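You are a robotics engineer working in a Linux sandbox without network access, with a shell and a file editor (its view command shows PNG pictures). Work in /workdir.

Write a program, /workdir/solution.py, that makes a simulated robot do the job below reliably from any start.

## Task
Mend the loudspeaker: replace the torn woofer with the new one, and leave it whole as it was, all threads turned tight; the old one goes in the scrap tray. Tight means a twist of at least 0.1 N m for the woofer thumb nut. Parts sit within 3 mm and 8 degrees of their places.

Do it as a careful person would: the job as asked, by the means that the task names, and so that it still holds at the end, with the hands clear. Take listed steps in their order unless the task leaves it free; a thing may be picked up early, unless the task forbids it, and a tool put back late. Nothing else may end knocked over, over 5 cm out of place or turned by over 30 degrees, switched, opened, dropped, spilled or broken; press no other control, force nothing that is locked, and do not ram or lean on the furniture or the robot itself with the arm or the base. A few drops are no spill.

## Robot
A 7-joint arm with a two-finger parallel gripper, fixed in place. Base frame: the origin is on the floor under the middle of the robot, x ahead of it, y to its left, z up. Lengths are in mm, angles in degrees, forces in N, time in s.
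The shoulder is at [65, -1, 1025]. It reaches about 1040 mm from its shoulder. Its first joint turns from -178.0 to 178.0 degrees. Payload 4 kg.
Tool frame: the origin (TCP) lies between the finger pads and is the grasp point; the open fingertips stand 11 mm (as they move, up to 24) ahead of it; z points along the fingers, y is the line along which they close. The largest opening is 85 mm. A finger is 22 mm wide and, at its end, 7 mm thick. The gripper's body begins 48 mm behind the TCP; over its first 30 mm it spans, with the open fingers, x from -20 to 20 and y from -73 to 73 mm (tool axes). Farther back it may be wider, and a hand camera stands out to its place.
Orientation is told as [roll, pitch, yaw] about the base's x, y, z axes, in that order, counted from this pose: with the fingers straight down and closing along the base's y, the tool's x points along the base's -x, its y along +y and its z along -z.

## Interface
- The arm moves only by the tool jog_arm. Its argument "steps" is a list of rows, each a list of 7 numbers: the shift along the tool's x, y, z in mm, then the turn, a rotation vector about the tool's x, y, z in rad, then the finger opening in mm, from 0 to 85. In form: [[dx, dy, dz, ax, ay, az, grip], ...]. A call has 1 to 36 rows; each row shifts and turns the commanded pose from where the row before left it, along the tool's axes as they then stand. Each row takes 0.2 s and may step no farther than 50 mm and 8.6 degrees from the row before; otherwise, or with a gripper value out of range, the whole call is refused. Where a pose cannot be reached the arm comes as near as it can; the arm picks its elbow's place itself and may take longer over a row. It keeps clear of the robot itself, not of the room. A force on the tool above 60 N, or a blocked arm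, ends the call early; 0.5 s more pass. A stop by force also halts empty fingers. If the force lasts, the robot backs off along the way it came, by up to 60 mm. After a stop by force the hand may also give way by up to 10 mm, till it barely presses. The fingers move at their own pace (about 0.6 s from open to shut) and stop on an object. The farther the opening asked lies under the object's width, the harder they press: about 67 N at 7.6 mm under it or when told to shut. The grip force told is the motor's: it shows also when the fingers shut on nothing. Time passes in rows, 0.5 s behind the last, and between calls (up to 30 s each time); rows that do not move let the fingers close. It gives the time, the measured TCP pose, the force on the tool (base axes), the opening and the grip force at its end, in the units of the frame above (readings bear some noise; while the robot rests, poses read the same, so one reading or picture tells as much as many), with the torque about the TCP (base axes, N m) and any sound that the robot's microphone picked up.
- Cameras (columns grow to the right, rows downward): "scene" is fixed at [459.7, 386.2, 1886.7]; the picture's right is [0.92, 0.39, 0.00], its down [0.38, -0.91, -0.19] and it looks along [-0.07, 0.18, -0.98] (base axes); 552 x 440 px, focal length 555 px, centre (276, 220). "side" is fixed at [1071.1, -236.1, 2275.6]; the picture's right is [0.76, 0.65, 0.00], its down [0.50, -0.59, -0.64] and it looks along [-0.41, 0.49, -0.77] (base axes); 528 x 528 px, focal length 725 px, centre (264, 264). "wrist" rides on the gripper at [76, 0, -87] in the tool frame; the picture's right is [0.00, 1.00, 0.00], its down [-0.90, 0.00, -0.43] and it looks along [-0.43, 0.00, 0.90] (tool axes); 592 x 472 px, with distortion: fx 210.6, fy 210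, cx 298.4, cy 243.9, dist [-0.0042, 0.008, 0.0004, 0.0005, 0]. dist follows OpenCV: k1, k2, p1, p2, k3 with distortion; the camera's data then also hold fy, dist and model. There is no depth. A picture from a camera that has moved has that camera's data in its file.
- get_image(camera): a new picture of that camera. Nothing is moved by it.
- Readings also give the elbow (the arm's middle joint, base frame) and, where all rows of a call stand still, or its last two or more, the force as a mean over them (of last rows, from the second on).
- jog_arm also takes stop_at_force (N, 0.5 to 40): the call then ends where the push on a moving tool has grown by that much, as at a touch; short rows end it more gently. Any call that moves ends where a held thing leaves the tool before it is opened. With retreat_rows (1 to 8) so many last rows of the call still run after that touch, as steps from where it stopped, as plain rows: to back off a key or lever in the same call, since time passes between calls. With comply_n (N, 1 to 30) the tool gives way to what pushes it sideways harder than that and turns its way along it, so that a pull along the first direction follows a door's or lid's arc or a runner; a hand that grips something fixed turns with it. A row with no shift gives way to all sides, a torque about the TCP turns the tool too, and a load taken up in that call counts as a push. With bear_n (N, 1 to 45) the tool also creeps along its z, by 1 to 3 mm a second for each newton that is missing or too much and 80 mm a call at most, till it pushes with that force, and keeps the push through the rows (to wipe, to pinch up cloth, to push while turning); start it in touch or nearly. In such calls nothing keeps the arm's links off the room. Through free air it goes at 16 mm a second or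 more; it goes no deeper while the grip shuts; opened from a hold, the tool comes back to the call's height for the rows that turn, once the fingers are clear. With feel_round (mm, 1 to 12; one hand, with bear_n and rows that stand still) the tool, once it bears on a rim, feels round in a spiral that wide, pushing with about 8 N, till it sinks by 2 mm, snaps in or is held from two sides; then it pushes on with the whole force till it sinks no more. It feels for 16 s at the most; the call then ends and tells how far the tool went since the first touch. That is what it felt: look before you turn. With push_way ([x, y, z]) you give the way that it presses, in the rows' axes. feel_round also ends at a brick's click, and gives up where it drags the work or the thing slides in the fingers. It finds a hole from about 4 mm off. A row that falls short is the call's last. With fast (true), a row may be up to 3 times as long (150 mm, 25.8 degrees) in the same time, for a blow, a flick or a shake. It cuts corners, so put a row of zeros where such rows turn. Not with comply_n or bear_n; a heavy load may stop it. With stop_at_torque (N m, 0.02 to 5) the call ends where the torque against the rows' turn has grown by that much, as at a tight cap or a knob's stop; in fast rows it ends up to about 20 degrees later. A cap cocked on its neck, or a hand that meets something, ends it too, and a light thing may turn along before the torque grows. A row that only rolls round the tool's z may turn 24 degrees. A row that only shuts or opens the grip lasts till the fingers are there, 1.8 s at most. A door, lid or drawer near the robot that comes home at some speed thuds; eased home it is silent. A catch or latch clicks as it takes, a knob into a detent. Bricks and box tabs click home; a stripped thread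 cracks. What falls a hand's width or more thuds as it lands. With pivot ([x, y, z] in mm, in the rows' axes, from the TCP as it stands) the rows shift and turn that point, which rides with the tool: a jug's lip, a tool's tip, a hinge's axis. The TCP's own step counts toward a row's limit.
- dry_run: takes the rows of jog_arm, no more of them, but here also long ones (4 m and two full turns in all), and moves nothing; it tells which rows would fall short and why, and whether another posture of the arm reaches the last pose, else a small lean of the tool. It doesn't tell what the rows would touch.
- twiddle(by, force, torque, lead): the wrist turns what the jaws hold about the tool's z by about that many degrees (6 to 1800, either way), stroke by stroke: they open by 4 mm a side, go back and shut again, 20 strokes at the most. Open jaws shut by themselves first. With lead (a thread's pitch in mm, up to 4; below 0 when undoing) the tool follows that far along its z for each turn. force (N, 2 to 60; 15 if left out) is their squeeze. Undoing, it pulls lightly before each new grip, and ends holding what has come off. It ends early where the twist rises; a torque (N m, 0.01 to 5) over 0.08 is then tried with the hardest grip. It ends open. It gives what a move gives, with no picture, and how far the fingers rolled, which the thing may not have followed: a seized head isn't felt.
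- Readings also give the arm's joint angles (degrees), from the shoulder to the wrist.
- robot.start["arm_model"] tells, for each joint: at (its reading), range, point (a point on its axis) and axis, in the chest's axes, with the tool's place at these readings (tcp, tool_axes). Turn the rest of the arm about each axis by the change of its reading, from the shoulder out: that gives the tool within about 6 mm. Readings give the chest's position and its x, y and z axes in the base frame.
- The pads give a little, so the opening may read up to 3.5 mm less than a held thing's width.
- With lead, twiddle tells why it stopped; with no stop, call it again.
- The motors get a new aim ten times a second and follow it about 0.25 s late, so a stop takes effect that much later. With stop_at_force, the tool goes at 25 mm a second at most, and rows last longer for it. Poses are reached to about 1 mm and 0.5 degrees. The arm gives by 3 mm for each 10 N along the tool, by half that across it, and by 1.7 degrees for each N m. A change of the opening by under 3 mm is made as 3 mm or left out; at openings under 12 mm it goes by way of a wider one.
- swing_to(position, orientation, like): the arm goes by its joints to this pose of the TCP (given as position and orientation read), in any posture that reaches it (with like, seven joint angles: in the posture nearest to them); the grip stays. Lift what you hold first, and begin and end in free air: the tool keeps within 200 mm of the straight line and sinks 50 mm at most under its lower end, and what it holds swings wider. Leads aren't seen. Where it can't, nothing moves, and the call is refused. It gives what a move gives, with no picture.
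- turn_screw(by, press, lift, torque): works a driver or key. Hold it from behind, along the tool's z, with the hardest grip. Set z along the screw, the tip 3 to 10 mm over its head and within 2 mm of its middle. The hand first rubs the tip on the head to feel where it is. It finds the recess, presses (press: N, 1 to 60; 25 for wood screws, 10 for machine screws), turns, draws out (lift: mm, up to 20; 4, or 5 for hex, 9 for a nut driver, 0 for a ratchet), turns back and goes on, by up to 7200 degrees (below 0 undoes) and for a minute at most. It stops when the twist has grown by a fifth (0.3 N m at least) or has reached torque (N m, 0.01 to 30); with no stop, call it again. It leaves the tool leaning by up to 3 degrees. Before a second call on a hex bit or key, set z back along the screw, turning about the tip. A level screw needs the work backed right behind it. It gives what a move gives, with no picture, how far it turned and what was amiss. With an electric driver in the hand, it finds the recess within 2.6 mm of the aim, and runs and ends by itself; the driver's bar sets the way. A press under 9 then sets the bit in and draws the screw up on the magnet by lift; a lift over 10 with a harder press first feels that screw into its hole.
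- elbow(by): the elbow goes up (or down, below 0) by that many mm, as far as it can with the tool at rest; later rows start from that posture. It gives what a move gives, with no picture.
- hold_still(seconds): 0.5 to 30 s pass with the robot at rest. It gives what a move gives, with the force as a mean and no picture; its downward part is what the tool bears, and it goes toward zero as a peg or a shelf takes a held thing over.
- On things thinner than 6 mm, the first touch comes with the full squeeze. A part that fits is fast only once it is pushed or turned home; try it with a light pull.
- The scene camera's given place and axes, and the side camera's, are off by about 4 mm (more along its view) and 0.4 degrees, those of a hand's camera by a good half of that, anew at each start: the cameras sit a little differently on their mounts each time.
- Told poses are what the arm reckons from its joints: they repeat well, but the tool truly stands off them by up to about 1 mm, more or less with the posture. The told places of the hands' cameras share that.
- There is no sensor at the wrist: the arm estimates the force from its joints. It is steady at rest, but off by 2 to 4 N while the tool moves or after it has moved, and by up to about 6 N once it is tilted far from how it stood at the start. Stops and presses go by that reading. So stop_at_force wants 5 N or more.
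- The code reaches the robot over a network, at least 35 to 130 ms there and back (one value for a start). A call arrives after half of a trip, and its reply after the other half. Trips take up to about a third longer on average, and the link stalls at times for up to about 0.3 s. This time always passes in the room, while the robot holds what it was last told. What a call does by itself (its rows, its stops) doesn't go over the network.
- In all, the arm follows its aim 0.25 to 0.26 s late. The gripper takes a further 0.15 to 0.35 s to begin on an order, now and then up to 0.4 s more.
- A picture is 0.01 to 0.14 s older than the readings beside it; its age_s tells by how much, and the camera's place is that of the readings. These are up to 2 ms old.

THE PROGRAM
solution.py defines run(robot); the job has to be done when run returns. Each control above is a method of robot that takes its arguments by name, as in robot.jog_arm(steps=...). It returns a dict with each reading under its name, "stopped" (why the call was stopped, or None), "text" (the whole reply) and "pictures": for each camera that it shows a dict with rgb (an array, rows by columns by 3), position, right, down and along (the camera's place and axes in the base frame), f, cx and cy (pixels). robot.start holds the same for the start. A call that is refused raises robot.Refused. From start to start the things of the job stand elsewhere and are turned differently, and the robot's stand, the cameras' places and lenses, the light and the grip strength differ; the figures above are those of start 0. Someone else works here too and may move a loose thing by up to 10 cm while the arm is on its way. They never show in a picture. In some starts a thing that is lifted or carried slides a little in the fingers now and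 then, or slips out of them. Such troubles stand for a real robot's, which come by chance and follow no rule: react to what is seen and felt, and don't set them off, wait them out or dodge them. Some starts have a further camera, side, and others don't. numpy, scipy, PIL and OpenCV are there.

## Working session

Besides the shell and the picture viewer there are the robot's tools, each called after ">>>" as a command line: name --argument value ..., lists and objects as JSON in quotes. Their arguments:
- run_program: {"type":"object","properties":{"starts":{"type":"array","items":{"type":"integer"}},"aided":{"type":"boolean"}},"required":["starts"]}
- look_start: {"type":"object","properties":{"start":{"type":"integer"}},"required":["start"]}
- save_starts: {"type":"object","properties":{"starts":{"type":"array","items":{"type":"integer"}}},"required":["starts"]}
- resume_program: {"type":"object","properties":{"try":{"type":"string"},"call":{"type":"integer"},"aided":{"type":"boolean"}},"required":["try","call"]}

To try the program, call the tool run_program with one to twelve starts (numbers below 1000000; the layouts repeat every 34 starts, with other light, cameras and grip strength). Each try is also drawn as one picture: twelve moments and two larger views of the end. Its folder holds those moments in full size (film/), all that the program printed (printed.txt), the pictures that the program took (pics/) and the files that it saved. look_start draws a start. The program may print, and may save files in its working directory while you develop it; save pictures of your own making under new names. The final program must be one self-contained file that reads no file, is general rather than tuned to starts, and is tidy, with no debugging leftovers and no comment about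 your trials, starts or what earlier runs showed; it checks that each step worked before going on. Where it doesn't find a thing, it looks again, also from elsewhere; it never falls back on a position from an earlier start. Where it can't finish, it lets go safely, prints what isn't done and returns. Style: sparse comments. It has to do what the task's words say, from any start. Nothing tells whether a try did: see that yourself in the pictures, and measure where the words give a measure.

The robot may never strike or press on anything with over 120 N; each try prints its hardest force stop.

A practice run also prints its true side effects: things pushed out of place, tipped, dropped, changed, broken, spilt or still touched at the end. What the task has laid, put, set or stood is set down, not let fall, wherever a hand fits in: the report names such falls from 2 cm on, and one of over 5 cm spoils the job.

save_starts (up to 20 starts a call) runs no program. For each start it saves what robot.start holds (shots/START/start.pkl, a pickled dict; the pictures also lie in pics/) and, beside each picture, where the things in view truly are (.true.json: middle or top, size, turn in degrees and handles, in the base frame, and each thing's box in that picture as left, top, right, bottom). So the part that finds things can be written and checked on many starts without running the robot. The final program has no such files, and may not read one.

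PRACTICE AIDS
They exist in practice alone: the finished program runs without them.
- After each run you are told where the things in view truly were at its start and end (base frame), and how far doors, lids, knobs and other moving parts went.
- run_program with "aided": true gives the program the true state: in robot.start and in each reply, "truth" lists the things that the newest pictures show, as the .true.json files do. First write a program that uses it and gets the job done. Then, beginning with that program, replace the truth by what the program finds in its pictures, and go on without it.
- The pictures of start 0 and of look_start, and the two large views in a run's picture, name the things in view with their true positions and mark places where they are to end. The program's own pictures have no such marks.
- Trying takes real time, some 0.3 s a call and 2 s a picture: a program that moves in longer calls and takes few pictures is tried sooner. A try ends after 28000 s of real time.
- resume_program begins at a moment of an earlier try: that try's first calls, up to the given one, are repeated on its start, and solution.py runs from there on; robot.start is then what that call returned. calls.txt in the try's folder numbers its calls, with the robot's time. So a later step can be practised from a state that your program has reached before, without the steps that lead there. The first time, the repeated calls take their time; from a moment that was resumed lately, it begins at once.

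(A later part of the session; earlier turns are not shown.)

```bash
cd /workdir; cut -c1-250 runs/008_start3/log.txt | sed -n '19,400p' | sed -e 's/^   truth.*\(([^(]*\)\]$/   truth \1/' | cut -c1-215
```

```text
go t 25.7 p [274.6, 466.3, 950.1] [0.0, 0.1, -90.0] F [-2.3, -3.4, 0.4] T [0.48, -0.38, 0.04] gap 85.0 0.1 j7 10.4 
go t 28.0 p [326.4, 433.5, 929.8] [-0.1, -0.1, -90.0] F [-1.5, -2.3, 0.5] T [0.35, -0.37, 0.04] gap 26.9 0.1 j7 16.7 
go t 30.8 p [326.8, 434.2, 930.3] [0.1, -0.1, -173.2] F [-1.2, -3.0, -0.5] T [0.33, -0.37, -0.01] gap 26.9 0.0 j7 -56.2 
go t 33.5 p [326.4, 434.2, 930.2] [0.0, -0.1, 103.4] F [-1.3, -2.5, 0.2] T [0.33, -0.38, 0.1] gap 26.9 0.0 j7 -129.2 
go t 34.3 p [326.5, 433.1, 894.3] [0.0, -0.1, 103.3] F [-0.3, -2.2, 0.5] T [0.28, -0.16, 0.07] gap 27.3 0.0 j7 -128.6 
turn t 40.1 p [326.5, 433.2, 894.4] [-0.1, 0.1, 43.3] F [-0.7, -2.4, 2.6] T [0.32, -0.18, 0.08] gap 17.1 18.1 j7 116.4 
     [22.1, 66.9, -88.4, 85.0, 66.8, 90.6, 116.4]
back t 45.4 p [326.6, 434.6, 893.6] [-0.2, -0.2, 103.2] F [-1.2, -1.4, 0.1] T [0.13, -0.43, 0.04] gap 24.5 0.1 j7 -94.6 
   truth ([327.0, 537.0, 872.0], 0.0, 0)
turn t 51.0 p [326.5, 433.3, 893.9] [-0.1, -0.1, 43.5] F [-4.8, -2.4, 1.6] T [0.35, -0.5, 0.11] gap 17.1 18.6 j7 120.9 
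     [22.6, 60.0, -78.2, 85.3, 58.9, 82.2, 120.9]
back t 56.6 p [326.3, 433.9, 893.3] [0.0, -0.2, 103.1] F [-1.4, -3.6, 0.6] T [0.52, -0.36, 0.0] gap 25.2 0.0 j7 -96.5 
turn t 61.9 p [326.4, 433.5, 893.8] [0.1, 0.0, 43.4] F [-2.6, -2.4, -0.9] T [0.3, -0.29, -0.06] gap 17.1 19.2 j7 120.9 
     [22.5, 60.1, -78.3, 85.2, 58.9, 82.3, 120.9]
back t 67.7 p [326.8, 434.0, 893.8] [-0.1, -0.1, 103.2] F [-0.1, -1.6, 0.0] T [0.24, -0.03, 0.09] gap 25.2 0.0 j7 -96.5 
turn t 73.3 p [326.3, 433.4, 893.8] [0.0, -0.2, 43.6] F [-3.0, -2.6, -0.6] T [0.19, -0.52, 0.1] gap 17.1 18.5 j7 126.5 
     [24.6, 53.4, -67.4, 85.5, 50.2, 74.8, 126.5]
back t 78.8 p [326.7, 433.9, 893.8] [0.0, -0.1, 103.2] F [-2.4, -3.3, 1.0] T [0.46, -0.43, 0.19] gap 25.2 0.1 j7 -93.2 
   truth ([327.0, 537.0, 872.0], 0.0, 0)
turn t 84.5 p [326.3, 433.5, 894.0] [0.0, 0.2, 43.4] F [-2.8, -3.5, -0.1] T [0.38, -0.4, -0.06] gap 17.1 19.0 j7 126.5 
     [24.7, 53.6, -67.5, 85.1, 50.2, 75.3, 126.5]
back t 90.1 p [326.6, 433.8, 893.5] [0.2, -0.1, 103.2] F [-1.8, -3.0, -0.8] T [0.38, -0.43, 0.08] gap 25.2 0.0 j7 -93.3 
turn t 95.3 p [326.6, 433.7, 893.8] [-0.1, 0.0, 43.5] F [-3.9, -2.9, -0.2] T [0.49, -0.58, 0.03] gap 17.1 19.3 j7 125.5 
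     [24.3, 54.5, -69.2, 85.2, 51.8, 76.2, 125.5]
back t 100.8 p [326.8, 434.2, 893.6] [-0.1, -0.2, 103.4] F [-1.8, -1.1, 0.0] T [0.26, -0.32, 0.05] gap 25.2 0.1 j7 -90.8 
turn t 105.9 p [326.6, 433.5, 893.6] [0.1, 0.1, 43.2] F [-3.5, -3.2, 0.4] T [0.45, -0.36, 0.08] gap 16.8 18.8 j7 122.7 
     [23.1, 57.6, -74.3, 85.2, 55.6, 79.4, 122.7]
back t 111.2 p [326.7, 433.8, 894.1] [-0.2, 0.0, 103.1] F [-3.3, -2.1, -0.6] T [0.34, -0.66, 0.1] gap 25.2 0.1 j7 -95.5 
   truth ([327.0, 537.0, 872.0], 0.0, 0)
turn t 116.9 p [326.9, 433.4, 894.0] [0.1, 0.1, 43.2] F [-1.8, -2.9, -0.7] T [0.39, -0.28, -0.03] gap 17.1 19.1 j7 125.3 
     [24.1, 54.8, -69.6, 85.1, 51.8, 76.4, 125.3]
pull t 117.7 p [326.9, 433.4, 894.1] [0.1, 0.1, 43.2] F [-1.0, -1.5, -7.5] T [0.45, -0.24, -0.03] gap 17.1 19.0 j7 125.2 
unpull t 118.4 p [326.8, 433.4, 894.1] [0.0, 0.0, 43.2] F [-1.3, -3.2, -0.7] T [0.4, -0.2, -0.04] gap 17.1 19.1 j7 125.2 
back t 123.9 p [326.6, 433.8, 894.2] [-0.2, 0.2, 103.3] F [-1.5, -3.7, 1.8] T [0.5, -0.24, -0.01] gap 25.2 0.2 j7 -92.2 
turn t 129.5 p [327.0, 433.3, 894.1] [0.3, 0.2, 43.4] F [-3.2, -2.6, 0.3] T [0.37, -0.28, 0.05] gap 17.1 19.1 j7 124.5 
     [23.6, 56.0, -71.6, 85.1, 53.3, 77.6, 124.5]
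pull t 130.5 p [327.0, 433.5, 896.9] [0.2, 0.0, 43.1] F [-1.0, -2.7, -0.4] T [0.4, -0.19, -0.03] gap 17.1 18.8 j7 124.4 
   truth ([327.0, 537.0, 872.0], 0.0, 0)
go t 131.3 p [327.0, 433.2, 906.7] [0.3, 0.0, 43.1] F [-1.9, -2.5, -0.4] T [0.41, -0.39, 0.04] gap 17.1 19.5 j7 124.9 
   truth ([327.0, 537.0, 872.0], 0.0, 0)
go t 134.0 p [326.5, 433.7, 907.1] [0.0, -0.2, -31.6] F [-2.2, -0.6, 0.2] T [0.08, -0.39, 0.02] gap 17.1 19.8 j7 59.0 
go t 136.1 p [400.0, 423.6, 906.7] [0.0, -0.1, -89.6] F [-2.5, -1.4, -1.0] T [0.22, -0.47, 0.14] gap 17.1 19.1 j7 17.4 
   truth ([327.0, 537.0, 872.0], 0.0, 0)
go t 138.0 p [399.6, 423.6, 884.9] [0.0, -0.2, -90.0] F [-1.0, -3.8, 0.1] T [0.56, -0.18, 0.07] gap 17.1 19.9 j7 16.2 ['stopped in row 1: the force on the tool changed by as much as was asked; the commanded pose now
fingers t 139.2 p [399.6, 423.6, 884.9] [0.0, -0.2, -90.0] F [-0.9, -3.6, -0.4] T [0.57, -0.19, 0.08] gap 27.3 0.0 j7 16.2 
go t 139.9 p [400.1, 423.4, 925.7] [0.0, -0.1, -90.0] F [-1.7, -3.6, 0.7] T [0.59, -0.38, 0.01] gap 27.3 0.1 j7 18.0 
   truth ([327.0, 537.0, 872.0], 0.0, 0)
go t 140.7 p [400.2, 423.3, 891.4] [0.0, -0.2, -90.0] F [-1.2, -4.8, 2.0] T [0.71, -0.38, 0.0] gap 27.3 0.1 j7 16.8 
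fingers t 142.1 p [399.7, 422.6, 890.9] [0.0, -0.2, -90.0] F [-1.4, -5.3, 1.8] T [0.81, -0.36, -0.01] gap 17.1 18.2 j7 16.8 
go t 142.8 p [399.6, 422.8, 909.6] [-0.1, -0.2, -90.0] F [-2.0, -2.3, -2.7] T [0.24, -0.38, -0.11] gap 17.1 19.0 j7 17.6 
   truth ([327.0, 537.0, 872.0], 0.0, 0)
go t 144.1 p [324.4, 432.0, 909.6] [0.0, 0.1, -89.9] F [-2.3, -1.6, -1.4] T [0.29, -0.4, 0.08] gap 17.1 19.2 j7 9.4 
   truth ([327.0, 537.0, 872.0], 0.0, 0)
go t 145.3 p [325.0, 432.0, 905.4] [0.0, 0.1, -89.9] F [-1.3, -2.9, -0.9] T [0.45, -0.4, -0.02] gap 17.1 18.7 j7 9.2 ['stopped in row 1: the force on the tool changed by as much as was asked; the commanded pose now 
   truth ([327.0, 537.0, 872.0], 0.0, 0)
OFFSET 2.5 [ -2.   -1.  905.4]
go t 146.2 p [324.8, 432.0, 910.1] [0.0, 0.2, -90.0] F [-1.7, -2.4, -0.3] T [0.31, -0.26, 0.05] gap 17.1 18.7 j7 9.5 
go t 146.9 p [325.8, 435.5, 909.5] [0.1, 0.1, -89.9] F [-1.9, -2.6, 0.0] T [0.45, -0.39, 0.11] gap 17.1 18.7 j7 9.5 
   truth ([327.0, 537.0, 872.0], 0.0, 0)
go t 148.1 p [326.4, 435.6, 905.0] [0.0, 0.2, -89.9] F [-1.6, -1.6, 1.2] T [0.33, -0.24, 0.01] gap 17.1 18.4 j7 9.4 ['stopped in row 1: the force on the tool changed by as much as was asked; the commanded pose now l
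   truth ([327.0, 537.0, 872.0], 0.0, 0)
OFFSET 2.0 [ -0.6   2.6 905. ]
go t 148.9 p [326.4, 435.4, 910.4] [0.1, 0.2, -90.0] F [-1.0, -2.2, -0.6] T [0.23, -0.29, 0.01] gap 17.1 18.4 j7 9.6 
go t 149.7 p [326.0, 431.9, 910.2] [0.3, -0.3, -90.0] F [-1.7, -2.2, 0.8] T [0.31, -0.17, 0.01] gap 17.1 18.1 j7 9.4 
   truth ([327.0, 537.0, 872.0], 0.0, 0)
go t 151.0 p [325.8, 431.6, 905.1] [0.3, -0.3, -89.9] F [-2.8, -3.6, 2.0] T [0.46, -0.41, 0.04] gap 17.1 18.7 j7 9.3 ['stopped in row 1: the force on the tool changed by as much as was asked; the commanded pose now 
   truth ([327.0, 537.0, 872.0], 0.0, 0)
OFFSET 1.5 [ -1.2  -1.4 905.1]
go t 151.8 p [325.8, 431.0, 909.9] [0.3, -0.3, -90.0] F [-2.5, -3.5, -0.6] T [0.52, -0.54, -0.01] gap 17.1 18.7 j7 9.5 
go t 152.6 p [326.5, 431.7, 909.8] [-0.4, -0.1, -90.0] F [-2.1, -3.2, 0.1] T [0.42, -0.43, 0.13] gap 17.1 18.1 j7 10.2 
   truth ([327.0, 537.0, 872.0], 0.0, 0)
go t 154.1 p [327.0, 432.8, 898.1] [-0.3, -0.1, -89.9] F [-2.1, -4.2, 1.6] T [0.71, -0.42, 0.1] gap 17.1 18.4 j7 9.7 ['stopped in row 1: the force on the tool changed by as much as was asked; the commanded pose now 
   truth ([327.0, 537.0, 872.0], 0.0, 0)
OFFSET 1.0 [  0.   -0.2 898.1]
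go t 154.9 p [325.8, 433.1, 913.0] [-0.2, 0.2, -89.9] F [-4.4, -2.0, 1.3] T [0.3, -0.73, 0.07] gap 17.1 18.5 j7 10.1 
go t 155.6 p [326.8, 432.5, 910.2] [0.0, 0.1, -90.0] F [-3.2, -0.9, 0.5] T [0.11, -0.62, -0.01] gap 17.1 18.8 j7 9.9 
   truth ([327.0, 537.0, 872.0], 0.0, 0)
go t 157.2 p [327.0, 432.4, 898.1] [0.1, 0.2, -89.9] F [-2.0, -1.5, 1.1] T [0.3, -0.5, 0.15] gap 17.1 18.3 j7 9.5 ['stopped in row 1: the force on the tool changed by as much as was asked; the commanded pose now lie
   truth ([327.0, 537.0, 872.0], 0.0, 0)
OFFSET 0 [  0.   -0.6 898.1]
fingers t 158.4 p [327.0, 432.3, 898.1] [0.1, 0.2, -90.3] F [-2.9, -2.2, 1.0] T [0.31, -0.5, 0.11] gap 25.2 0.0 j7 9.2 
   truth ([327.0, 537.0, 872.0], 0.0, 0)
go t 160.8 p [326.8, 433.2, 899.6] [0.0, 0.2, -23.8] F [-2.1, -2.9, 1.1] T [0.51, -0.44, 0.12] gap 25.2 0.1 j7 67.1 
go t 163.2 p [326.5, 432.9, 899.8] [-0.1, 0.1, 43.0] F [-1.2, -1.8, 1.4] T [0.26, -0.23, 0.13] gap 25.2 0.0 j7 125.6 
turn t 168.7 p [326.8, 433.0, 898.2] [-0.1, -0.1, 102.8] F [-2.0, -1.8, 0.6] T [0.25, -0.72, -0.04] gap 17.5 17.7 j7 -94.3 
open t 169.9 p [326.5, 433.5, 898.7] [-0.1, -0.1, 102.9] F [-3.0, -1.1, -0.3] T [0.18, -0.48, -0.02] gap 24.8 0.1 j7 -94.4 
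   truth ([327.0, 537.0, 872.0], 0.0, 0)
back t 175.1 p [326.9, 433.1, 899.6] [0.0, 0.0, 42.9] F [-1.8, -2.5, -0.4] T [0.23, -0.43, 0.08] gap 24.8 0.1 j7 125.9 
turn t 181.0 p [326.9, 433.1, 898.9] [0.0, 0.0, 102.7] F [-0.5, -2.2, 1.2] T [0.3, -0.33, 0.15] gap 17.1 18.0 j7 -92.2 
open t 182.0 p [326.5, 433.3, 899.0] [0.0, 0.0, 102.8] F [-1.4, -1.9, 1.5] T [0.31, -0.31, 0.18] gap 24.5 0.1 j7 -92.2 
   truth ([327.0, 537.0, 872.0], 0.0, 0)
back t 187.2 p [326.3, 433.9, 899.7] [0.0, 0.0, 43.1] F [1.0, -1.8, 2.5] T [0.24, 0.05, 0.07] gap 24.5 0.1 j7 122.6 
turn t 193.4 p [326.9, 432.2, 898.3] [-0.1, 0.0, 102.6] F [-0.2, -3.6, -2.0] T [0.11, -0.48, 0.03] gap 17.1 16.8 j7 -92.9 
open t 194.4 p [326.2, 433.5, 898.7] [-0.1, 0.0, 103.0] F [-2.9, -0.4, -1.4] T [0.03, -0.45, 0.04] gap 24.5 0.1 j7 -92.8 
   truth ([327.0, 537.0, 872.0], 0.0, 0)
back t 199.5 p [326.8, 433.0, 899.8] [0.2, -0.1, 43.1] F [-1.2, -1.1, -1.5] T [0.12, -0.3, 0.01] gap 24.5 0.2 j7 125.0 
turn t 206.5 p [327.0, 432.3, 898.2] [0.0, 0.0, 102.5] F [0.3, -3.6, 0.8] T [0.07, -0.49, 0.0] gap 17.1 17.2 j7 -95.7 
open t 207.6 p [326.4, 433.1, 899.3] [0.0, 0.1, 103.0] F [-2.7, -1.4, 0.9] T [0.2, -0.57, 0.12] gap 24.5 0.1 j7 -95.6 
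   truth ([327.0, 537.0, 872.0], 0.0, 0)
back t 212.8 p [326.9, 432.7, 900.0] [0.2, -0.2, 43.0] F [-2.0, -2.3, 1.0] T [0.32, -0.43, 0.03] gap 24.5 0.1 j7 121.5 
turn t 219.4 p [326.7, 432.6, 898.4] [-0.1, 0.2, 102.7] F [-0.1, -3.1, 1.1] T [0.26, -0.41, 0.09] gap 17.1 17.0 j7 -96.9 
open t 220.5 p [326.4, 433.6, 898.4] [-0.1, 0.2, 102.7] F [-2.0, -2.7, 0.5] T [0.47, -0.48, 0.08] gap 24.8 0.0 j7 -97.0 
   truth ([327.0, 537.0, 872.0], 0.0, 0)
back t 225.7 p [326.9, 433.6, 900.2] [0.2, -0.1, 43.2] F [-3.8, -2.2, -0.6] T [0.3, -0.81, 0.04] gap 24.5 0.0 j7 124.8 
turn t 232.2 p [326.9, 432.6, 898.3] [0.0, 0.1, 102.7] F [-1.4, -3.5, 1.5] T [0.56, -0.51, -0.04] gap 17.1 17.5 j7 -96.8 
open t 233.4 p [326.9, 432.6, 898.4] [0.0, 0.1, 102.8] F [-2.3, -2.9, 1.3] T [0.52, -0.5, -0.03] gap 24.8 0.1 j7 -96.8 
   truth ([327.0, 537.0, 872.0], 0.0, 0)
back t 238.6 p [326.5, 432.8, 899.5] [0.0, 0.0, 42.8] F [-3.6, -2.9, 0.5] T [0.35, -0.59, 0.03] gap 24.5 0.1 j7 123.6 
turn t 244.3 p [326.7, 432.6, 898.4] [0.0, 0.0, 102.9] F [-0.3, -4.1, 0.2] T [0.42, -0.36, 0.08] gap 17.1 16.8 j7 -94.0 
open t 245.5 p [326.3, 433.1, 898.6] [0.0, -0.1, 102.9] F [-0.9, -2.7, -0.2] T [0.45, -0.29, 0.05] gap 24.5 0.1 j7 -94.0 
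   truth ([327.0, 537.0, 872.0], 0.0, 0)
back t 250.6 p [326.7, 433.3, 899.7] [0.0, 0.0, 43.0] F [-1.1, -1.3, 1.2] T [0.27, -0.24, 0.03] gap 24.5 0.1 j7 121.1 
turn t 258.9 p [326.9, 433.0, 898.4] [-0.1, -0.2, 174.1] F [-1.2, -1.9, -0.1] T [0.32, -0.45, 0.03] gap 17.1 16.6 j7 -46.2 ['stopped in row 12: the torque grew by the amount asked; the commanded pose is now the meas
open t 260.1 p [326.9, 433.0, 898.4] [-0.1, -0.2, 174.1] F [-2.0, -2.2, -0.1] T [0.32, -0.42, 0.05] gap 24.8 0.0 j7 -46.2 
   truth ([327.0, 536.0, 872.0], 0.0, 0)
go t 263.1 p [327.4, 432.5, 893.6] [0.0, -0.1, -89.8] F [-1.5, -2.3, 0.5] T [0.44, -0.31, 0.12] gap 24.5 0.0 j7 35.7 
twiddle t 278.8 p [326.4, 433.0, 893.2] [-0.1, -0.1, -157.6] F [-3.7, -2.5, 0.2] T [0.31, -0.68, -0.02] gap 26.2 0.0 j7 -24.9 ['fingers rolled: 119.0', 'strokes: 3', 'stopped: the twist at the wrist rose to the torq
   truth ([327.0, 536.0, 872.0], 0.0, 0)
twiddle t 291.6 p [325.9, 433.1, 894.0] [-0.2, -0.2, -174.2] F [-0.6, -1.2, 0.1] T [0.26, -0.25, -0.03] gap 27.3 0.0 j7 -39.3 ['fingers rolled: 17.0', 'strokes: 2', 'stopped: the twist at the wrist rose to the torqu
   truth ([327.0, 536.0, 872.0], 0.0, 0)
twiddle t 303.4 p [325.9, 433.2, 894.2] [-0.1, -0.3, 170.5] F [-2.3, -0.6, -1.2] T [0.09, -0.44, -0.05] gap 26.2 0.2 j7 -52.7 ['fingers rolled: 2.0', 'strokes: 2', 'stopped: the twist at the wrist rose to the torque
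   truth ([327.0, 536.0, 872.0], 0.0, 0)
twiddle t 340.2 p [326.4, 432.7, 894.5] [-0.4, -0.2, -155.2] F [-3.2, -2.0, -0.3] T [0.3, -0.46, 0.11] gap 26.2 0.1 j7 -27.6 ['fingers rolled: 130.0', 'strokes: 5', 'stopped: it turns too hard, or the strokes slip, 
   truth ([327.0, 536.0, 872.0], 0.0, 0)
twiddle t 390.8 p [326.7, 433.1, 894.0] [0.0, -0.5, 74.6] F [-2.1, -2.0, 0.8] T [0.23, -0.49, 0.02] gap 26.9 0.1 j7 -143.3 ['fingers rolled: 284.0', 'strokes: 7', 'stopped: it turns too hard, or the strokes slip, at
   truth ([327.0, 536.0, 872.0], 0.0, 0)
twiddle t 439.2 p [326.7, 432.8, 893.9] [-0.1, 0.1, 74.1] F [-4.0, -2.8, 0.2] T [0.36, -0.7, 0.05] gap 27.6 0.2 j7 -147.3 ['fingers rolled: 360.0', 'strokes: 6']
   truth ([327.0, 536.0, 872.0], 0.0, 0)
go t 440.2 p [326.7, 432.7, 944.1] [-0.1, 0.0, 74.2] F [-1.6, -2.4, 0.4] T [0.4, -0.42, -0.01] gap 27.6 0.1 j7 -149.0 
go t 443.0 p [306.3, 444.4, 946.3] [0.0, -0.2, 11.4] F [-2.9, -0.9, -1.3] T [0.18, -0.49, 0.16] gap 27.6 0.0 j7 -175.3 ['out of reach, approached as far as the arm can: row 9 (row 9: joint 6, 7 at its end (1 is at t
go t 443.7 p [305.4, 443.5, 946.6] [0.0, -0.1, 11.5] F [-3.0, -0.7, -1.2] T [0.21, -0.58, 0.08] gap 27.6 0.1 j7 -175.2 ['out of reach, approached as far as the arm can: row 1 (row 1: joint 6, 7 at its end (1 is at t
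go t 445.0 p [303.0, 442.5, 945.2] [0.0, -0.1, 11.0] F [-2.8, -1.9, -0.9] T [0.37, -0.58, 0.11] gap 23.4 0.0 j7 -175.4 ['out of reach, approached as far as the arm can: row 1 (row 1: joint 6, 7 at its end (1 is at t
   truth ([135.0, 461.0, 847.0], -1.0, 44)
go t 445.8 p [302.5, 441.0, 945.2] [0.4, 0.0, 10.6] F [-3.1, -2.0, -1.0] T [0.29, -0.5, 0.01] gap 23.4 0.1 j7 -175.3 ['out of reach, approached as far as the arm can: row 1 (row 1: joint 6, 7 at its end (1 is at the
go t 446.6 p [301.6, 440.7, 944.2] [0.3, 0.0, 10.6] F [-3.2, -1.8, -1.4] T [0.32, -0.64, 0.09] gap 23.4 0.1 j7 -175.2 ['out of reach, approached as far as the arm can: row 1 (row 1: joint 6, 7 at its end (1 is at th
fingers t 447.9 p [301.7, 440.7, 944.2] [0.3, 0.0, 10.1] F [-3.1, -1.1, -1.5] T [0.22, -0.58, 0.07] gap 0.0 32.1 j7 -175.7 
go t 448.7 p [300.5, 440.3, 944.1] [0.3, 0.0, 10.1] F [-3.1, -1.5, -0.6] T [0.25, -0.56, 0.05] gap 0.0 32.3 j7 -175.6 ['out of reach, approached as far as the arm can: row 1 (row 1: joint 6, 7 at its end (1 is at th
   truth ([135.0, 461.0, 847.0], -1.0, 44)
go t 449.5 p [300.3, 438.4, 943.0] [0.8, 0.2, 9.6] F [-3.6, -0.7, -0.4] T [0.08, -0.59, 0.15] gap 0.0 32.3 j7 -175.6 ['out of reach, approached as far as the arm can: row 1 (row 1: joint 6, 7 at its end (1 is at the
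go t 450.2 p [300.9, 437.9, 943.3] [0.8, 0.2, 9.6] F [-3.3, -0.9, -0.4] T [0.12, -0.47, 0.1] gap 0.0 31.8 j7 -175.4 ['out of reach, approached as far as the arm can: row 1 (row 1: joint 6, 7 at its end (1 is at the 
   truth ([135.0, 461.0, 847.0], -1.0, 44)
go t 451.1 p [300.8, 436.9, 942.6] [1.0, -0.3, 9.1] F [-2.8, -0.5, 0.3] T [0.05, -0.61, 0.06] gap 0.0 32.1 j7 -175.4 ['out of reach, approached as far as the arm can: row 1 (row 1: joint 6, 7 at its end (1 is at the
   truth ([135.0, 461.0, 847.0], -1.0, 44)
OFFSET 3 [ 25.8 -48.1 942.6]
go t 452.0 p [300.7, 436.2, 921.9] [1.0, -0.2, 9.1] F [-2.1, -2.5, 1.7] T [0.34, -0.41, 0.04] gap 0.0 32.4 j7 -175.3 
go t 453.0 p [300.5, 436.2, 922.4] [1.0, -0.3, 8.6] F [-2.0, -2.1, 1.3] T [0.24, -0.35, 0.04] gap 0.0 32.3 j7 -175.1 ['out of reach, approached as far as the arm can: row 1 (row 1: joint 6, 7 at its end (1 is at the
go t 453.7 p [300.6, 436.1, 922.2] [1.0, -0.2, 8.1] F [-1.9, -2.2, 1.0] T [0.35, -0.52, 0.03] gap 0.0 31.5 j7 -175.6 ['out of reach, approached as far as the arm can: row 1 (row 1: joint 6, 7 at its end (1 is at the
   truth ([135.0, 461.0, 847.0], -1.0, 44)
go t 454.5 p [300.4, 434.6, 921.1] [1.0, -0.2, 8.1] F [-2.4, -1.9, 1.1] T [0.29, -0.38, 0.04] gap 0.0 31.8 j7 -175.3 ['out of reach, approached as far as the arm can: row 1 (row 1: joint 6, 7 at its end (1 is at the
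   truth ([135.0, 461.0, 847.0], -1.0, 44)
OFFSET 2.0 [ 25.4 -50.4 921.1]
go t 455.4 p [300.3, 434.9, 922.2] [1.0, -0.2, 8.1] F [-2.2, -2.1, 0.8] T [0.2, -0.33, 0.07] gap 0.0 31.9 j7 -175.3 
go t 456.1 p [300.9, 433.8, 922.2] [1.0, -0.2, 7.6] F [-2.7, -1.9, 0.8] T [0.28, -0.59, 0.1] gap 0.0 31.6 j7 -175.6 ['out of reach, approached as far as the arm can: row 1 (row 1: joint 6, 7 at its end (1 is at the 
go t 456.9 p [300.5, 432.3, 922.5] [1.5, 0.0, 7.6] F [-1.9, -2.4, 0.5] T [0.5, -0.38, -0.03] gap 0.0 32.3 j7 -175.1 ['out of reach, approached as far as the arm can: row 1 (row 1: joint 6, 7 at its end (1 is at the 
   truth ([135.0, 461.0, 847.0], -1.0, 44)
go t 457.7 p [300.5, 432.3, 922.6] [1.7, -0.5, 7.1] F [-1.6, -2.2, 0.8] T [0.3, -0.34, 0.05] gap 0.0 32.1 j7 -175.4 ['out of reach, approached as far as the arm can: row 1 (row 1: joint 6, 7 at its end (1 is at the 
   truth ([135.0, 461.0, 847.0], -1.0, 44)
OFFSET 1.0 [ 25.5 -52.7 922.6]
go t 458.5 p [300.9, 431.4, 921.1] [1.7, -0.5, 7.1] F [-2.0, -2.3, 1.0] T [0.19, -0.33, 0.05] gap 0.0 32.2 j7 -175.2 
go t 459.3 p [300.1, 430.8, 921.1] [1.7, -0.5, 7.1] F [-1.7, -2.4, 0.7] T [0.36, -0.26, 0.13] gap 0.0 32.4 j7 -175.1 ['out of reach, approached as far as the arm can: row 1 (row 1: joint 6, 7 at its end (1 is at the
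go t 460.0 p [300.4, 430.1, 921.2] [1.7, -0.5, 6.6] F [-1.8, -1.9, 0.4] T [0.33, -0.38, 0.12] gap 0.0 31.8 j7 -175.4 ['out of reach, approached as far as the arm can: row 1 (row 1: joint 6, 7 at its end (1 is at the
   truth ([135.0, 461.0, 847.0], -1.0, 44)
go t 460.9 p [299.8, 429.6, 921.0] [1.7, -0.5, 6.6] F [-1.7, -2.2, 0.8] T [0.35, -0.33, 0.14] gap 0.0 31.8 j7 -175.3 ['out of reach, approached as far as the arm can: row 1 (row 1: joint 6, 7 at its end (1 is at the
   truth ([135.0, 461.0, 847.0], -1.0, 44)
OFFSET 0 [ 24.8 -55.4 921. ]
push t 461.7 p [299.8, 429.7, 919.0] [1.6, -0.5, 6.6] F [-1.7, -2.5, 1.4] T [0.49, -0.39, 0.06] gap 0.0 32.1 j7 -175.3 
push t 462.4 p [299.7, 429.6, 916.9] [1.6, -0.5, 6.6] F [-1.7, -3.0, 1.4] T [0.4, -0.5, 0.12] gap 0.0 31.9 j7 -175.3 
push t 463.2 p [299.7, 429.4, 914.7] [1.6, -0.5, 6.6] F [-0.9, -2.2, 1.3] T [0.35, -0.34, 0.25] gap 0.0 31.5 j7 -175.2 
push t 463.9 p [299.8, 429.3, 912.8] [1.6, -0.5, 6.6] F [-0.8, -2.4, 0.8] T [0.41, -0.23, 0.1] gap 0.0 31.5 j7 -175.2 
push t 464.7 p [299.7, 429.4, 910.2] [1.6, -0.5, 6.6] F [-1.4, -3.4, 0.6] T [0.59, -0.34, 0.03] gap 0.0 31.8 j7 -175.1 
push t 465.4 p [300.0, 429.2, 909.3] [1.7, -0.5, 6.6] F [-1.4, -2.7, 1.1] T [0.45, -0.34, 0.04] gap 0.0 32.5 j7 -175.1 
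push t 466.2 p [299.8, 429.5, 906.8] [1.6, -0.5, 6.6] F [-0.6, -2.5, 0.7] T [0.37, -0.19, 0.13] gap 0.0 32.5 j7 -175.1 
push t 466.9 p [299.8, 429.4, 904.9] [1.7, -0.5, 6.6] F [-0.5, -1.8, 0.7] T [0.38, -0.24, 0.1] gap 0.0 32.0 j7 -175.0 
   truth ([135.0, 461.0, 847.0], -1.0, 44)
fingers t 468.2 p [299.8, 429.4, 905.0] [1.7, -0.5, 6.6] F [-0.5, -1.9, 0.6] T [0.39, -0.23, 0.11] gap 24.1 0.1 j7 -175.0 
go t 469.1 p [300.6, 427.9, 944.5] [2.1, -0.3, 6.7] F [-1.4, -2.0, -0.9] T [0.3, -0.32, 0.08] gap 24.1 0.1 j7 -175.4 ['out of reach, approached as far as the arm can: row 2 (row 2: joint 6, 7 at its end (1 is at the
   truth ([135.0, 461.0, 847.0], -1.0, 44)
```

```bash
cd /workdir
for s in 3; do sed -n '5,17p' runs/008_start$s/log.txt | cut -c1-220; done; for s in 1 5 7 8 9 11 13; do echo == $s; grep -E "OFFSET|twiddle|heard|leaves|left" runs/008_start$s/log.txt | sed -e 's/p \[.*gap/gap/' | cut -c1-170 | grep -v "rolled: 360" | head -16; done
```

```text
go t 9.3 p [275.2, 485.2, 904.4] [0.0, 0.0, -90.3] F [-0.8, -3.7, -1.2] T [0.47, -0.22, -0.03] gap 23.4 0.0 j7 23.7 
fingers t 10.7 p [275.0, 485.1, 904.0] [-0.1, 0.0, -90.2] F [-2.1, -4.3, 0.4] T [0.59, -0.19, 0.05] gap 8.0 39.4 j7 23.7 
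go t 12.3 p [275.0, 484.7, 914.3] [-0.1, 0.0, -90.3] F [-2.9, -1.4, -1.2] T [0.17, -0.53, -0.1] gap 8.0 39.7 j7 23.6 ['heard: pop']
go t 13.1 p [274.7, 485.0, 950.5] [-0.1, 0.0, -90.3] F [-0.5, -2.2, -2.4] T [0.32, -0.15, 0.02] gap 8.0 40.0 j7 23.5 
   truth [([275.0, 485.0, 925.0], 0.0, 0)]
go t 14.6 p [80.9, 461.8, 950.7] [0.2, 0.1, -90.4] F [-1.4, -2.0, 0.4] T [0.33, -0.32, 0.14] gap 0.0 32.9 j7 1.0 ['stopped in row 5: the held thing left the tool; the commanded pose is now the measured one']
   truth [([136.0, 464.0, 848.0], 0.0, 40)]
go t 16.7 p [-175.4, 430.3, 812.1] [0.2, 0.1, -90.3] F [-1.8, -2.9, 1.0] T [0.41, -0.46, -0.01] gap 0.0 31.7 j7 -42.2 
   truth [([135.0, 462.0, 848.0], -1.0, 44)]
go t 18.4 p [-175.4, 429.5, 785.2] [0.1, 0.0, -89.8] F [-1.8, -2.5, 0.9] T [0.39, -0.42, 0.03] gap 0.0 32.4 j7 -42.4 
fingers t 19.7 p [-175.4, 429.4, 785.2] [0.1, 0.0, -89.8] F [-1.8, -2.5, 0.9] T [0.39, -0.43, 0.03] gap 24.1 0.1 j7 -42.4 
go t 20.7 p [-174.7, 429.8, 870.8] [0.1, 0.2, -89.8] F [-0.6, -2.1, 0.4] T [0.34, -0.22, -0.03] gap 24.1 0.1 j7 -44.5 
   truth [([135.0, 462.0, 848.0], -1.0, 44)]
== 1
go t 12.3 gap 8.1 47.6 j7 15.4 ['heard: pop']
OFFSET 2.5 [  2.1  -1.4 905.1]
OFFSET 2.0 [  1.2  -1.7 904.5]
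OFFSET 1.5 [ -1.1  -1.3 904.1]
OFFSET 1.0 [  0.    1.1 897.2]
OFFSET 0 [  1.7  -0.3 904.5]
OFFSET 3 [ 25.1 -50.1 939.7]
OFFSET 2.0 [ 25.6 -52.5 921.5]
OFFSET 1.0 [ 25.4 -55.9 921.2]
OFFSET 0 [ 25.9 -58.9 922.4]
== 5
go t 13.2 gap 7.9 43.5 j7 17.6 ['heard: pop']
OFFSET 2.5 [ -1.09  -2.73 904.9 ]
OFFSET 2.0 [ -1.8   -0.47 905.1 ]
OFFSET 1.5 [  1.53  -0.96 904.7 ]
OFFSET 1.0 [  0.33  -0.18 904.5 ]
OFFSET 0 [ -0.45  -0.54 903.9 ]
twiddle t 430.3 gap 0.0 35.5 j7 -37.9 ['fingers rolled: 277.0', 'strokes: 3', 'stopped: the grip shut on nothing']
twiddle t 432.5 gap 0.0 35.8 j7 -37.9 ['fingers rolled: 0.0', 'strokes: 0', 'stopped: the jaws are shut, and hold nothing']
twiddle t 434.6 gap 0.0 35.0 j7 -37.9 ['fingers rolled: 0.0', 'strokes: 0', 'stopped: the jaws are shut, and hold nothing']
twiddle t 436.7 gap 0.0 35.4 j7 -37.9 ['fingers rolled: 0.0', 'strokes: 0', 'stopped: the jaws are shut, and hold nothing']
OFFSET 3 [ -0.     2.69 908.4 ]
OFFSET 2.0 [ -1.63   1.34 908.3 ]
OFFSET 1.0 [ -0.49   0.21 904.7 ]
OFFSET 0 [ -0.07  -0.49 904.9 ]
push t 474.3 gap 7.6 44.2 j7 14.6 ['heard: snap']
== 7
go t 12.3 gap 7.7 34.5 j7 16.9 ['heard: pop']
OFFSET 2.5 [ -0.45  -2.94 905.9 ]
OFFSET 2.0 [  0.82  -0.26 898.9 ]
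OFFSET 1.5 [  0.54  -2.24 905.4 ]
OFFSET 1.0 [  0.82   0.17 898.5 ]
OFFSET 0 [  0.75  -0.04 898.5 ]
twiddle t 290.9 gap 27.2 0.0 j7 24.4 ['fingers rolled: 2.0', 'strokes: 2', 'stopped: the twist at the wrist rose to the torque asked for']
twiddle t 302.6 gap 25.9 0.0 j7 14.4 ['fingers rolled: 2.0', 'strokes: 2', 'stopped: the twist at the wrist rose to the torque asked for']
twiddle t 314.8 gap 25.9 0.1 j7 0.3 ['fingers rolled: 2.0', 'strokes: 2', 'stopped: the twist at the wrist rose to the torque asked for']
OFFSET 3 [ 23.05 -51.62 940.8 ]
OFFSET 2.0 [ 23.62 -53.88 921.2 ]
OFFSET 1.0 [ 24.25 -55.79 921.8 ]
OFFSET 0 [ 25.31 -58.55 921.2 ]
== 8
go t 13.3 gap 8.2 44.7 j7 8.9 ['heard: pop']
OFFSET 2.5 [  2.24  -0.68 905.  ]
OFFSET 2.0 [  0.26  -1.67 904.9 ]
OFFSET 1.5 [ -1.72  -1.39 904.5 ]
OFFSET 1.0 [  0.47  -0.89 904.4 ]
OFFSET 0 [  0.47  -0.33 904.  ]
twiddle t 433.0 gap 0.0 36.8 j7 -43.8 ['fingers rolled: 332.0', 'strokes: 4', 'stopped: the grip shut on nothing']
twiddle t 435.1 gap 0.0 36.0 j7 -43.8 ['fingers rolled: 0.0', 'strokes: 0', 'stopped: the jaws are shut, and hold nothing']
twiddle t 437.3 gap 0.0 36.2 j7 -43.8 ['fingers rolled: 0.0', 'strokes: 0', 'stopped: the jaws are shut, and hold nothing']
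OFFSET 3 [ -1.48  -1.06 908.5 ]
OFFSET 2.0 [  0.14  -1.7  908.4 ]
OFFSET 1.0 [ -0.42   0.71 904.9 ]
OFFSET 0 [ -0.35  -0.07 904.8 ]
push t 476.9 gap 7.4 45.2 j7 8.7 ['heard: snap']
== 9
go t 13.1 gap 8.0 56.8 j7 27.0 ['heard: pop']
OFFSET 2.5 [ -2.2   1.3 905.5]
OFFSET 2.0 [  0.6  -1.4 905.3]
OFFSET 1.5 [  0.2   0.2 897.7]
OFFSET 1.0 [  0.9   1.6 904. ]
OFFSET 0 [  0.4   0.  897.2]
OFFSET 3 [ 18.  -45.8 941. ]
OFFSET 2.0 [ 17.7 -47.5 921.3]
OFFSET 1.0 [ 17.5 -51.4 921.4]
OFFSET 0 [ 17.6 -53.8 921.2]
== 11
go t 15.7 gap 7.9 42.7 j7 12.5 ['heard: pop']
go t 155.7 gap 14.0 0.1 j7 6.5 ['stopped in row 1: the held thing left the tool; the commanded pose is now the measured one']
OFFSET 2.5 [  1.46   2.08 893.8 ]
OFFSET 2.0 [  1.53  -1.95 893.4 ]
OFFSET 1.5 [ -1.51   0.1  894.3 ]
OFFSET 1.0 [ -0.95  -0.47 894.1 ]
OFFSET 0 [ -0.24  -0.18 893.7 ]
twiddle t 457.2 gap 0.0 33.7 j7 -12.9 ['fingers rolled: 220.0', 'strokes: 6', 'stopped: the grip shut on nothing']
OFFSET 3 [  2.55  -0.42 909.4 ]
OFFSET 2.0 [  1.41  -0.57 909.5 ]
go t 482.8 gap 7.9 42.9 j7 8.2 ['heard: snap', 'stopped in row 1: the force on the tool changed by as much as was asked; the commanded pose now lies on the ro']
OFFSET 1.0 [ -0.28   0.42 905.1 ]
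go t 483.6 gap 7.9 43.3 j7 8.6 ['heard: pop']
OFFSET 0 [  0.92  -0.92 909.7 ]
== 13
go t 13.8 gap 8.0 41.6 j7 19.4 ['heard: pop']
OFFSET 2.5 [  1.    3.1 904.2]
OFFSET 2.0 [  0.9   0.7 897.5]
OFFSET 1.5 [  0.9   0.2 898. ]
OFFSET 1.0 [ -1.1   0.4 904.8]
OFFSET 0 [  1.    0.1 898.1]
twiddle t 381.4 gap 26.4 0.1 j7 -91.8 ['fingers rolled: 114.0', 'strokes: 4', 'stopped: it turns too hard, or the strokes slip, at about 0.42 N m']
OFFSET 3 [  1.5  -3.8 909.5]
OFFSET 2.0 [ -1.3   2.3 909.4]
OFFSET 1.0 [  0.5  -0.9 906. ]
OFFSET 0 [  0.3  -0.5 905.9]
```

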